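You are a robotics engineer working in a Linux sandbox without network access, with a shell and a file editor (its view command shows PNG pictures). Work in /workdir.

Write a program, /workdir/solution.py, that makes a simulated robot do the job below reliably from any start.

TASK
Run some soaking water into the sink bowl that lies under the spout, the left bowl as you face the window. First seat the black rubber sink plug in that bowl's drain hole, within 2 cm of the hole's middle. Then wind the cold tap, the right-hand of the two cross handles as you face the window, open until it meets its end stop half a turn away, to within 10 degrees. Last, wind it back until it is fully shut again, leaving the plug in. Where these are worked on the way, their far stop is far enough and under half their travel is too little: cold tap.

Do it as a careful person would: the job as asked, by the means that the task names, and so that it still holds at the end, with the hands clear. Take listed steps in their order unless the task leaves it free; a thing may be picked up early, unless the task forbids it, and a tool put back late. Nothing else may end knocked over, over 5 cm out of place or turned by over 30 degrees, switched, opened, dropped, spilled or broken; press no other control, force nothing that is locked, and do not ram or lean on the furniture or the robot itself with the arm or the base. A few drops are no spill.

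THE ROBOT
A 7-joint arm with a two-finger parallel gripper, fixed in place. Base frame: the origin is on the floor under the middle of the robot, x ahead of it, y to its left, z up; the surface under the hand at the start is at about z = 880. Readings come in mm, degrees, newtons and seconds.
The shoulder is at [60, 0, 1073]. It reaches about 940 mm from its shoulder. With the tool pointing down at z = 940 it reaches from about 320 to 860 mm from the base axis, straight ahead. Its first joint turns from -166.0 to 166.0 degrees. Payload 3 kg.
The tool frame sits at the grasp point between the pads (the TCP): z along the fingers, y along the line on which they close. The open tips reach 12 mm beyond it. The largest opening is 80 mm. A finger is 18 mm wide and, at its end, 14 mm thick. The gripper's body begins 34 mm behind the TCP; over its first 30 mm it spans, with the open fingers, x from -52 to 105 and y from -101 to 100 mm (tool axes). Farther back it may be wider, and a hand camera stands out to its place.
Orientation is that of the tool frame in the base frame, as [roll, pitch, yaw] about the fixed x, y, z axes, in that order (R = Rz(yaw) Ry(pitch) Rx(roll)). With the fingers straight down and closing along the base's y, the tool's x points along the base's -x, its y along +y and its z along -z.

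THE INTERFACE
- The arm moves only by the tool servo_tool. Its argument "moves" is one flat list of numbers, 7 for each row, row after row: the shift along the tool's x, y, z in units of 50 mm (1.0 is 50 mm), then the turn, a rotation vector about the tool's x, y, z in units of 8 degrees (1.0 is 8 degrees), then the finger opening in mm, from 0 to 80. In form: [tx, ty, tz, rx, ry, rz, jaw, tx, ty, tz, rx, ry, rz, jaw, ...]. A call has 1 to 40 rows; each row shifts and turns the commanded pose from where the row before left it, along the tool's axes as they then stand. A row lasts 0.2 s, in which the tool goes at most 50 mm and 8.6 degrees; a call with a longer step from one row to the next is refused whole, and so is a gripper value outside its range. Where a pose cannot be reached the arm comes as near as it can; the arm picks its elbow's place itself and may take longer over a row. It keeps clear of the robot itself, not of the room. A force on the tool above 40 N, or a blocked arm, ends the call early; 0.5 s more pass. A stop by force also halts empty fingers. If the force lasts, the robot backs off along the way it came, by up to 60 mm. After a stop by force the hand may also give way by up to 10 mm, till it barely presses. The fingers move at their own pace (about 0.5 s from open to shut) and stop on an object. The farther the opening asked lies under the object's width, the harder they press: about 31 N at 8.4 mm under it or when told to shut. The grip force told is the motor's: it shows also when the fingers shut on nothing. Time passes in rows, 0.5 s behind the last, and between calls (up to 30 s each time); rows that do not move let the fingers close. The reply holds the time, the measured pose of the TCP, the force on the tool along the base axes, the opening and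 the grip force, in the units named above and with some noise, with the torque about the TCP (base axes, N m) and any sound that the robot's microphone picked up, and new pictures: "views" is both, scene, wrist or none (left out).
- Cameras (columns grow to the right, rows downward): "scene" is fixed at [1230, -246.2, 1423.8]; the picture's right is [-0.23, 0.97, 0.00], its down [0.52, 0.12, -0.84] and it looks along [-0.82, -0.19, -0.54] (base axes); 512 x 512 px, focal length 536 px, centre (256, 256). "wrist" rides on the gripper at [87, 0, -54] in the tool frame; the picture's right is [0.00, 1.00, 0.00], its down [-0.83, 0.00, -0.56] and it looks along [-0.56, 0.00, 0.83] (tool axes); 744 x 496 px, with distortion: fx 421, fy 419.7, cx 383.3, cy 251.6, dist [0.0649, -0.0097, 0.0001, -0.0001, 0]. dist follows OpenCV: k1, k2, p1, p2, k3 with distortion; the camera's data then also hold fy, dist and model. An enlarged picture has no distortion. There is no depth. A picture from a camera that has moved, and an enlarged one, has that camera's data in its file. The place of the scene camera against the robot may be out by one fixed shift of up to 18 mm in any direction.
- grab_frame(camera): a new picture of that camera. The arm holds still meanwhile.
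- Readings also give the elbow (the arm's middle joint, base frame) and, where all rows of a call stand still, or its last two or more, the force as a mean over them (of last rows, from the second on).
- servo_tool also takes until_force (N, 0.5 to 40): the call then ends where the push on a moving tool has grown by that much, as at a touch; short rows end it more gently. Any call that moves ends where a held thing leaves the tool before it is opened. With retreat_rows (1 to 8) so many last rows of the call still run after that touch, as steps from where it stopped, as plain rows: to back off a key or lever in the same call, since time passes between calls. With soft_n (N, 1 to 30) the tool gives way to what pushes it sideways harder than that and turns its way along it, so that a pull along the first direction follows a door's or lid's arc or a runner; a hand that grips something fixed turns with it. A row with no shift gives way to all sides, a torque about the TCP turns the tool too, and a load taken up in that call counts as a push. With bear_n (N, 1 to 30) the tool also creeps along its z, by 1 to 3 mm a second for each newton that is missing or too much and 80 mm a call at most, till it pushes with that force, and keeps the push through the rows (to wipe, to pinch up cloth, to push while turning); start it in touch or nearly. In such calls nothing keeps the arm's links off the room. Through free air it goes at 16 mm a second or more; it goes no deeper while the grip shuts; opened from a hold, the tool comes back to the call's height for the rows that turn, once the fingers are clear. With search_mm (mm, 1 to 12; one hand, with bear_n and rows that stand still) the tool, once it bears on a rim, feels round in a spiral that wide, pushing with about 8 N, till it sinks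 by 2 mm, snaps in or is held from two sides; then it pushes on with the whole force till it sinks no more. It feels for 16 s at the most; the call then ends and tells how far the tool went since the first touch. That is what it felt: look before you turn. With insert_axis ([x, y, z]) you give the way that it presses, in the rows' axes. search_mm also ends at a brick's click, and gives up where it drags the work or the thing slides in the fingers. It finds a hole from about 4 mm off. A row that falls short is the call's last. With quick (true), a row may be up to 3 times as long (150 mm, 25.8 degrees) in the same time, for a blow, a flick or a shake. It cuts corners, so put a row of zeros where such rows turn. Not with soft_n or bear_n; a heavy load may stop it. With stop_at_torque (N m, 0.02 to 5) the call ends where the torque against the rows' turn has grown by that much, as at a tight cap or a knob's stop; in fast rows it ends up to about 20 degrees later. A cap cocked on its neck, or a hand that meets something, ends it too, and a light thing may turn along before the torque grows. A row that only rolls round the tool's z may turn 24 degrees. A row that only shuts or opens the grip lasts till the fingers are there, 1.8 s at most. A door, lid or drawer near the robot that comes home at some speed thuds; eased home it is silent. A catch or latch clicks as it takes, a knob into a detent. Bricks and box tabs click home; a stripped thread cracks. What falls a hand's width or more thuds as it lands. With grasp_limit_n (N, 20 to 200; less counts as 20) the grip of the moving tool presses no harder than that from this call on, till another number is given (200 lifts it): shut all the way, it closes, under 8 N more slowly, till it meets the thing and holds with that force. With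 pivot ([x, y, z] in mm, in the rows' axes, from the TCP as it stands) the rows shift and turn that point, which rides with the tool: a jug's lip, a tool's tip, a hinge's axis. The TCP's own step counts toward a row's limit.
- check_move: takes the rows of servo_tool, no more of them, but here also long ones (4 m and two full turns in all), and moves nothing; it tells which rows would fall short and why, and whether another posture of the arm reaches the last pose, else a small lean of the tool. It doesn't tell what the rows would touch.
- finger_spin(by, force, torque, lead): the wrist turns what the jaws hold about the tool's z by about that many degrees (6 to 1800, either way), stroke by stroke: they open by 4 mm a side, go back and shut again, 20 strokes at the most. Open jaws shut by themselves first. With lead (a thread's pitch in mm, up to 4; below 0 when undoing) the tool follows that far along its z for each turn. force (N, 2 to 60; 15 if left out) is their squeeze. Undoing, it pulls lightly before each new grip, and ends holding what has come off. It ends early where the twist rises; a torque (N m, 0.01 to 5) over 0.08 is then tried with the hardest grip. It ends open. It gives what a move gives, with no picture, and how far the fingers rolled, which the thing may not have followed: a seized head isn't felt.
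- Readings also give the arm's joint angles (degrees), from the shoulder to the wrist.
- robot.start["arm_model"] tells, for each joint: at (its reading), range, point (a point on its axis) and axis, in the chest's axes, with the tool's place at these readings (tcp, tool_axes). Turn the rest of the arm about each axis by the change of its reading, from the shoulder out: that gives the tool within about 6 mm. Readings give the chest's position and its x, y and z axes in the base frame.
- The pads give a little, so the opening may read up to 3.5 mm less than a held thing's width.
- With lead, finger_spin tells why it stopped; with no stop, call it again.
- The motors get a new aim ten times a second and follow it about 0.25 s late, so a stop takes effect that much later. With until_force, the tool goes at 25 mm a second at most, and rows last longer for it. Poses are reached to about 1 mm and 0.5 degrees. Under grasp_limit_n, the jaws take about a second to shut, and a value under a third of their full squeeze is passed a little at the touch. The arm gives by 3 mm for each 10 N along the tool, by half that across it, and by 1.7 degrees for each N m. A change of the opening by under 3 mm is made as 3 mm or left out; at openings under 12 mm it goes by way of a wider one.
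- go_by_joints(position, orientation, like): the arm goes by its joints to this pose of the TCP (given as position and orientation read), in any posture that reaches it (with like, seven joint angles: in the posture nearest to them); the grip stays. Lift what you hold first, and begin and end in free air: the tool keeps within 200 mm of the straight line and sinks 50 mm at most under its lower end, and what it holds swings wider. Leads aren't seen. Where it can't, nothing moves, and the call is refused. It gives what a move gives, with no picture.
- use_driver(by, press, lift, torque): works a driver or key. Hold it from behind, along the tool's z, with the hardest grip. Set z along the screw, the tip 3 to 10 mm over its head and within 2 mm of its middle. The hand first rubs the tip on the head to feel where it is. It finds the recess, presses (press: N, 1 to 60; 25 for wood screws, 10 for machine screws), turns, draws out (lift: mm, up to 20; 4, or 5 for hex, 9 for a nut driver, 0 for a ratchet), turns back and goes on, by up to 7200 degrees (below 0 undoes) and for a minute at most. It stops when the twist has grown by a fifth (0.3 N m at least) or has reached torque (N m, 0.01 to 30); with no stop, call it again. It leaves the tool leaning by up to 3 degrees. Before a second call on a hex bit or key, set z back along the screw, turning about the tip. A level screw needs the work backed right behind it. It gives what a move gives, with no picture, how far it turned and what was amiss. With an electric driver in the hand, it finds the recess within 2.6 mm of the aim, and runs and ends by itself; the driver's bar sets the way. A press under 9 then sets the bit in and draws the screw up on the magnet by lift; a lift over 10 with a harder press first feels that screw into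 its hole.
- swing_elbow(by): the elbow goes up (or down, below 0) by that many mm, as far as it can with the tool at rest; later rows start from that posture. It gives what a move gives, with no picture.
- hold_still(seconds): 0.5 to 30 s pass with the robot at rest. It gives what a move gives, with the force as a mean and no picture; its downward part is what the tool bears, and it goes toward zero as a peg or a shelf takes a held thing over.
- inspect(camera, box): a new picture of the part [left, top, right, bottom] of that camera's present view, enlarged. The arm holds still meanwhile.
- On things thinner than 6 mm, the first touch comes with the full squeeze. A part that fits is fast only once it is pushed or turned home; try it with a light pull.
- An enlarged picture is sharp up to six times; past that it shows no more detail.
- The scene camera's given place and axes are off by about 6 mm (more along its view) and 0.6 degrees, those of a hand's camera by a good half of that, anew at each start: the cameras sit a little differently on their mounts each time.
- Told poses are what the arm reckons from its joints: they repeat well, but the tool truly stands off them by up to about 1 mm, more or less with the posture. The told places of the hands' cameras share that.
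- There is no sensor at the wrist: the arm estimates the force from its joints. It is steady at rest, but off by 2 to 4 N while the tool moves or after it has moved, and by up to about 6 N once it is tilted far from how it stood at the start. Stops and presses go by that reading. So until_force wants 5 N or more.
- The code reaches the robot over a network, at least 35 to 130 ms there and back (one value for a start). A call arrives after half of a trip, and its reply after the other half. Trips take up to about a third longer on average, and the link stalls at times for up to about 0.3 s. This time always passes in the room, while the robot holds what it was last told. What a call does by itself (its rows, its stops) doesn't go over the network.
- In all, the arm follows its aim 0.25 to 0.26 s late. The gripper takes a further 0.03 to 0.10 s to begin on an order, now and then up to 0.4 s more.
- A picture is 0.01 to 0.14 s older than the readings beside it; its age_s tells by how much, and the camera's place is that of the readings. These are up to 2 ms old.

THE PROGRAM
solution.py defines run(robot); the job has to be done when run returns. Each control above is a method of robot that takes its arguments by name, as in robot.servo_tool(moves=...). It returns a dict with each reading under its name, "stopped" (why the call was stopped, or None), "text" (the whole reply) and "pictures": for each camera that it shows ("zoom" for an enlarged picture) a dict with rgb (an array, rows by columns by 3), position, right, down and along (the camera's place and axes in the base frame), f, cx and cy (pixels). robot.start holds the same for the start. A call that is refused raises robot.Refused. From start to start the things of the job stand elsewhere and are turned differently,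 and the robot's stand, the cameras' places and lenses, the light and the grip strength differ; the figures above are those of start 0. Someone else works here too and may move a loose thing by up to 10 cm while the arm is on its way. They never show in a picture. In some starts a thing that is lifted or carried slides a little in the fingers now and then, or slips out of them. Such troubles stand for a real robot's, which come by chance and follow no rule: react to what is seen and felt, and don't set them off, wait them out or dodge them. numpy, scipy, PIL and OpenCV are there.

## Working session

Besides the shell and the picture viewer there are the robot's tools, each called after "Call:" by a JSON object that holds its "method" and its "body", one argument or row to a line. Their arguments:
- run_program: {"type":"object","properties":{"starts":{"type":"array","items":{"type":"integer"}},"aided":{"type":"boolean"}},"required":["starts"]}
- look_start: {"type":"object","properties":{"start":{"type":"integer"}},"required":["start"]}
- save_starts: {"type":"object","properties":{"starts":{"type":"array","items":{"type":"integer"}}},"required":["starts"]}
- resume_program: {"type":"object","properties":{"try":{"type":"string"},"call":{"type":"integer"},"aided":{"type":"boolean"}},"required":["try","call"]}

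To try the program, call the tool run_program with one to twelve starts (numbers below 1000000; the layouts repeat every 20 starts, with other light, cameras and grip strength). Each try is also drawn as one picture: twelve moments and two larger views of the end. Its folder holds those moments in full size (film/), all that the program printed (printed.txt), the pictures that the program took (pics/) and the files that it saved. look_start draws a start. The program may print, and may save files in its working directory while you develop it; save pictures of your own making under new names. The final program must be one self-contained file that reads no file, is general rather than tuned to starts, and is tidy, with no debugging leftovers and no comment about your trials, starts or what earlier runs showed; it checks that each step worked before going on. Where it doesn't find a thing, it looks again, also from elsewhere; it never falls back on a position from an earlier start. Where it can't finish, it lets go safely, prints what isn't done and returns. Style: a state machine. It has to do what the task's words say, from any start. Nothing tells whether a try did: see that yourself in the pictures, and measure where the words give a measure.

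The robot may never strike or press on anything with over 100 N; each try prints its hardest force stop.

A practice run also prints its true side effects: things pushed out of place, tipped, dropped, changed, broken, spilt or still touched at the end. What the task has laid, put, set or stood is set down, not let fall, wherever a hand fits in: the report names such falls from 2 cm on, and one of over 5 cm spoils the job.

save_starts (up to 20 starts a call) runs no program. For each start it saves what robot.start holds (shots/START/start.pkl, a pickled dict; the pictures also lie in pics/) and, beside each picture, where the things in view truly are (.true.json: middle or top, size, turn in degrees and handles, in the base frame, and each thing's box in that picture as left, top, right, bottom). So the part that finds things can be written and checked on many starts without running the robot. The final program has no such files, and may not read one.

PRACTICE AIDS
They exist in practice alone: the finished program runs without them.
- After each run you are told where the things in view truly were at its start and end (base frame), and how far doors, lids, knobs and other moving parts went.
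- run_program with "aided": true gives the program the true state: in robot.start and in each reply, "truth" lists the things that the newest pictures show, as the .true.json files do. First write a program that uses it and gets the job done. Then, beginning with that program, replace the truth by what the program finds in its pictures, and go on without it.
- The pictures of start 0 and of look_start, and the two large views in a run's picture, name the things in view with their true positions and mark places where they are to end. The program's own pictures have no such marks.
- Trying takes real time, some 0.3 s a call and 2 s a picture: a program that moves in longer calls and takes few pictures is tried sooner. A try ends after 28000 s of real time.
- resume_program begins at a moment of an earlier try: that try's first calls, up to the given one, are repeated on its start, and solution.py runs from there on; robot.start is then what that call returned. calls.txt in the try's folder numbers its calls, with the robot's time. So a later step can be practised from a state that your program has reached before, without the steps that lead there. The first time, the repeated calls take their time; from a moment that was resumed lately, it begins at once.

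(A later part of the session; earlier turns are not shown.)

View /workdir/runs/027_start150/film.png

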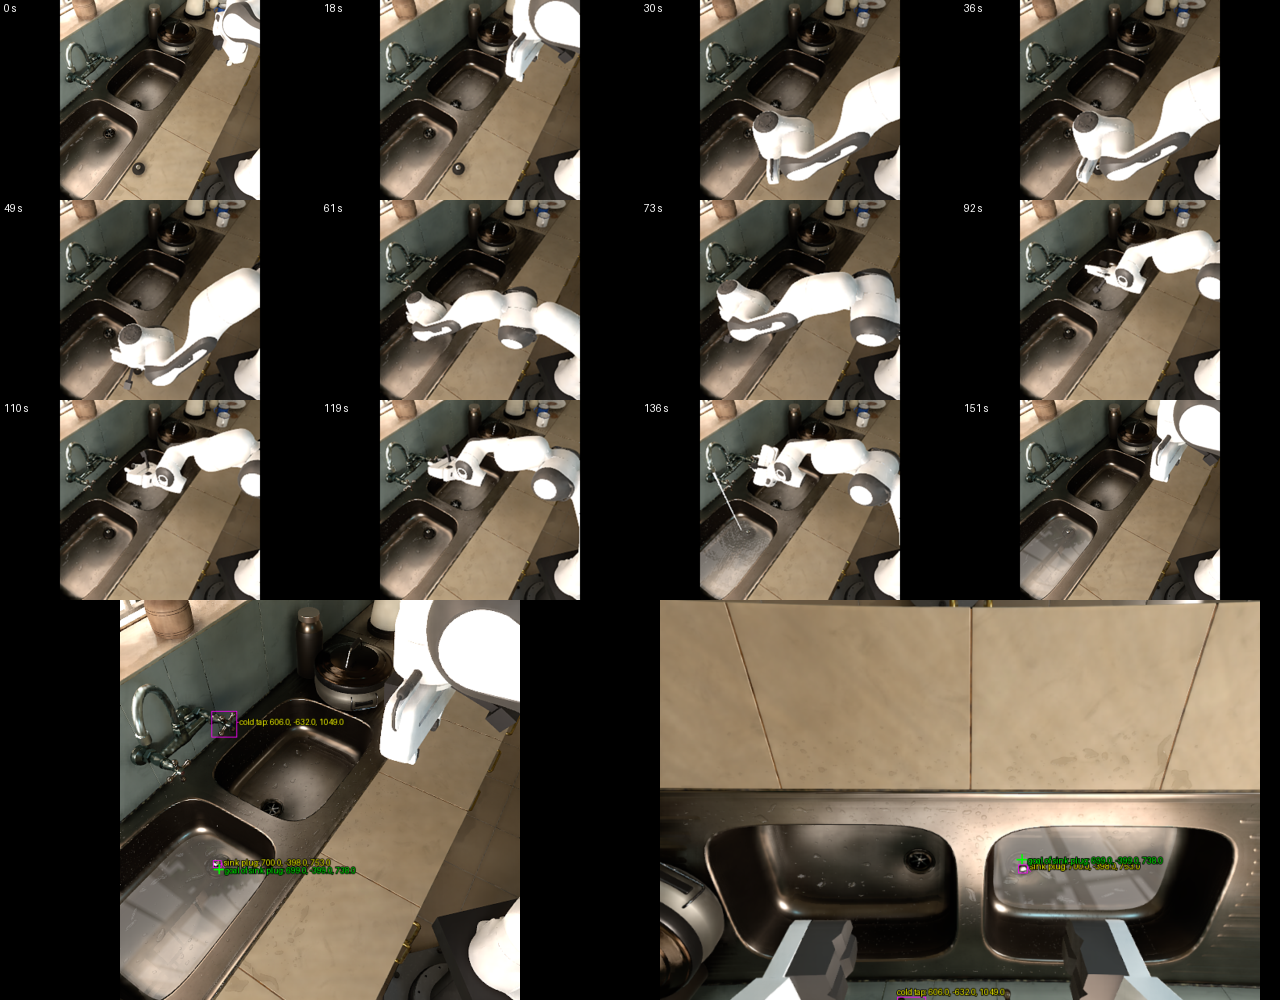

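View /workdir/runs/027_start153/film.png

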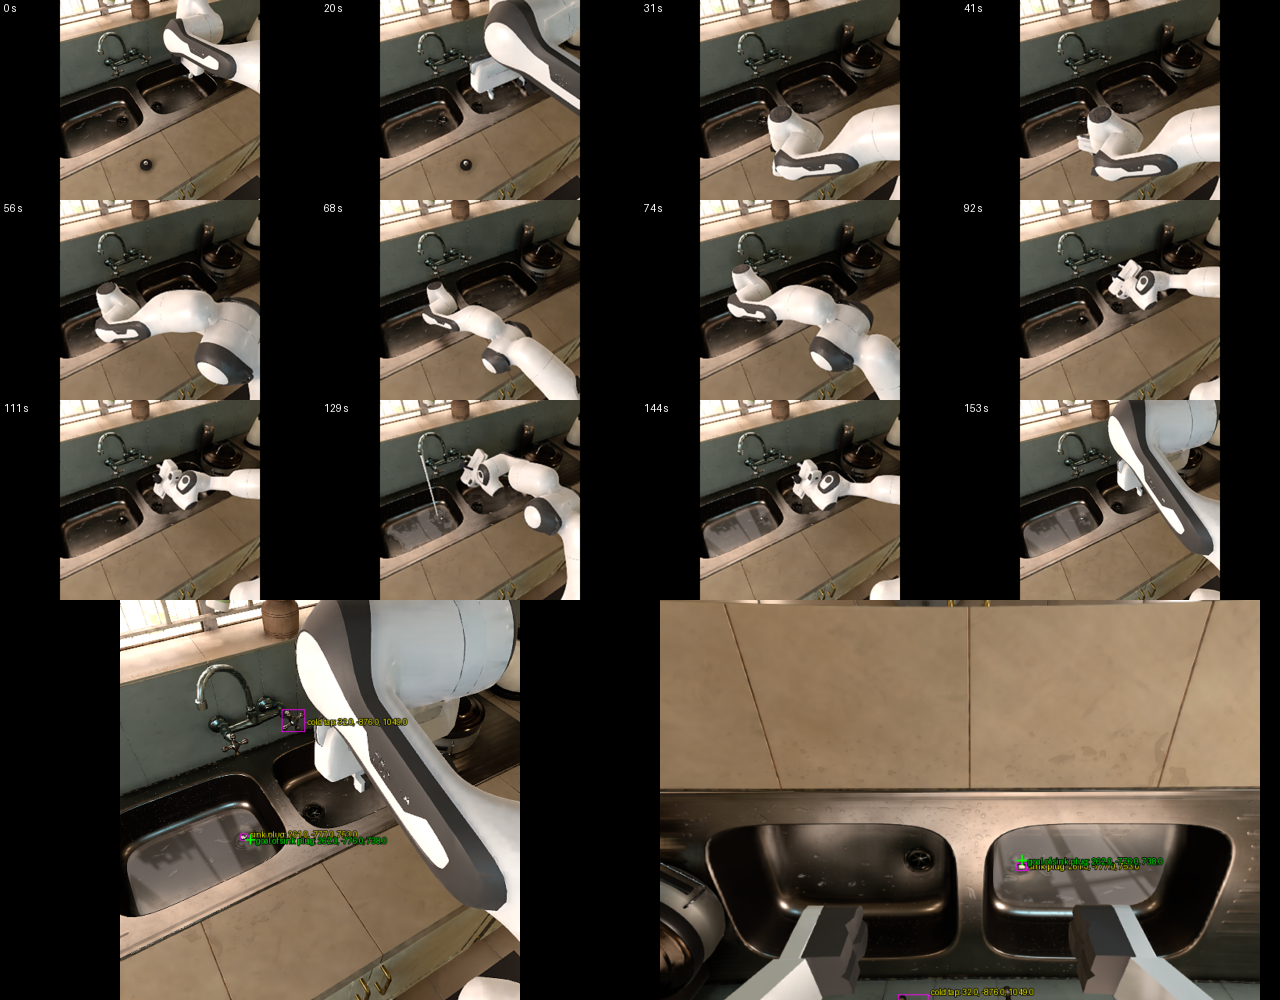

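View /workdir/runs/027_start154/film.png

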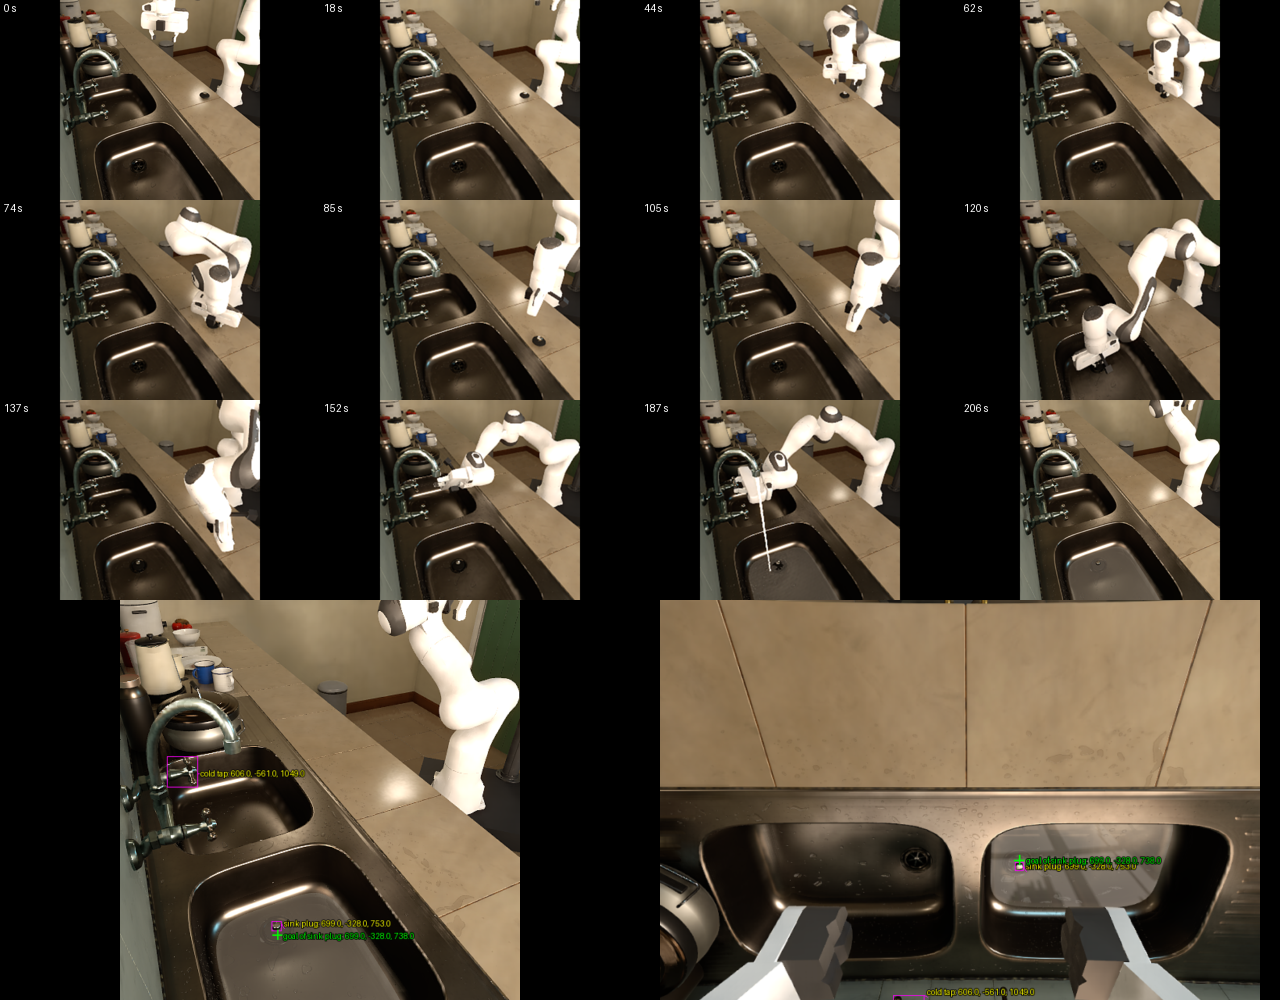

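```bash
cd /workdir; python -c "import ast;ast.parse(open('solution.py').read());print('parses')"; grep -nE "^(import|from) " solution.py; echo '-- file access / aids / leftovers:'; grep -nEi "open\(|imwrite|imread|pickle|np\.(load|save)|truth|dbg|debug|TODO" solution.py; echo '-- printed in the last 20 tries:'; cat runs/026_start*/printed.txt runs/027_start*/printed.txt | sort | uniq -c
```

```text
parses
6:from collections import Counter
7:from enum import Enum, auto
9:import cv2
10:import numpy as np
11:from scipy.optimize import least_squares
12:from scipy.spatial.transform import Rotation as Rot
-- file access / aids / leftovers:
-- printed in the last 20 tries:
     20 Done: the plug is seated, and the cold tap was opened to its stop and shut again.
      1 SHIFT_PLUG: a move was stopped: the held thing left the tool; the commanded pose is now the measured one
      2 The cold tap met its stop after 179 degrees.
     18 The cold tap met its stop after 180 degrees.
```

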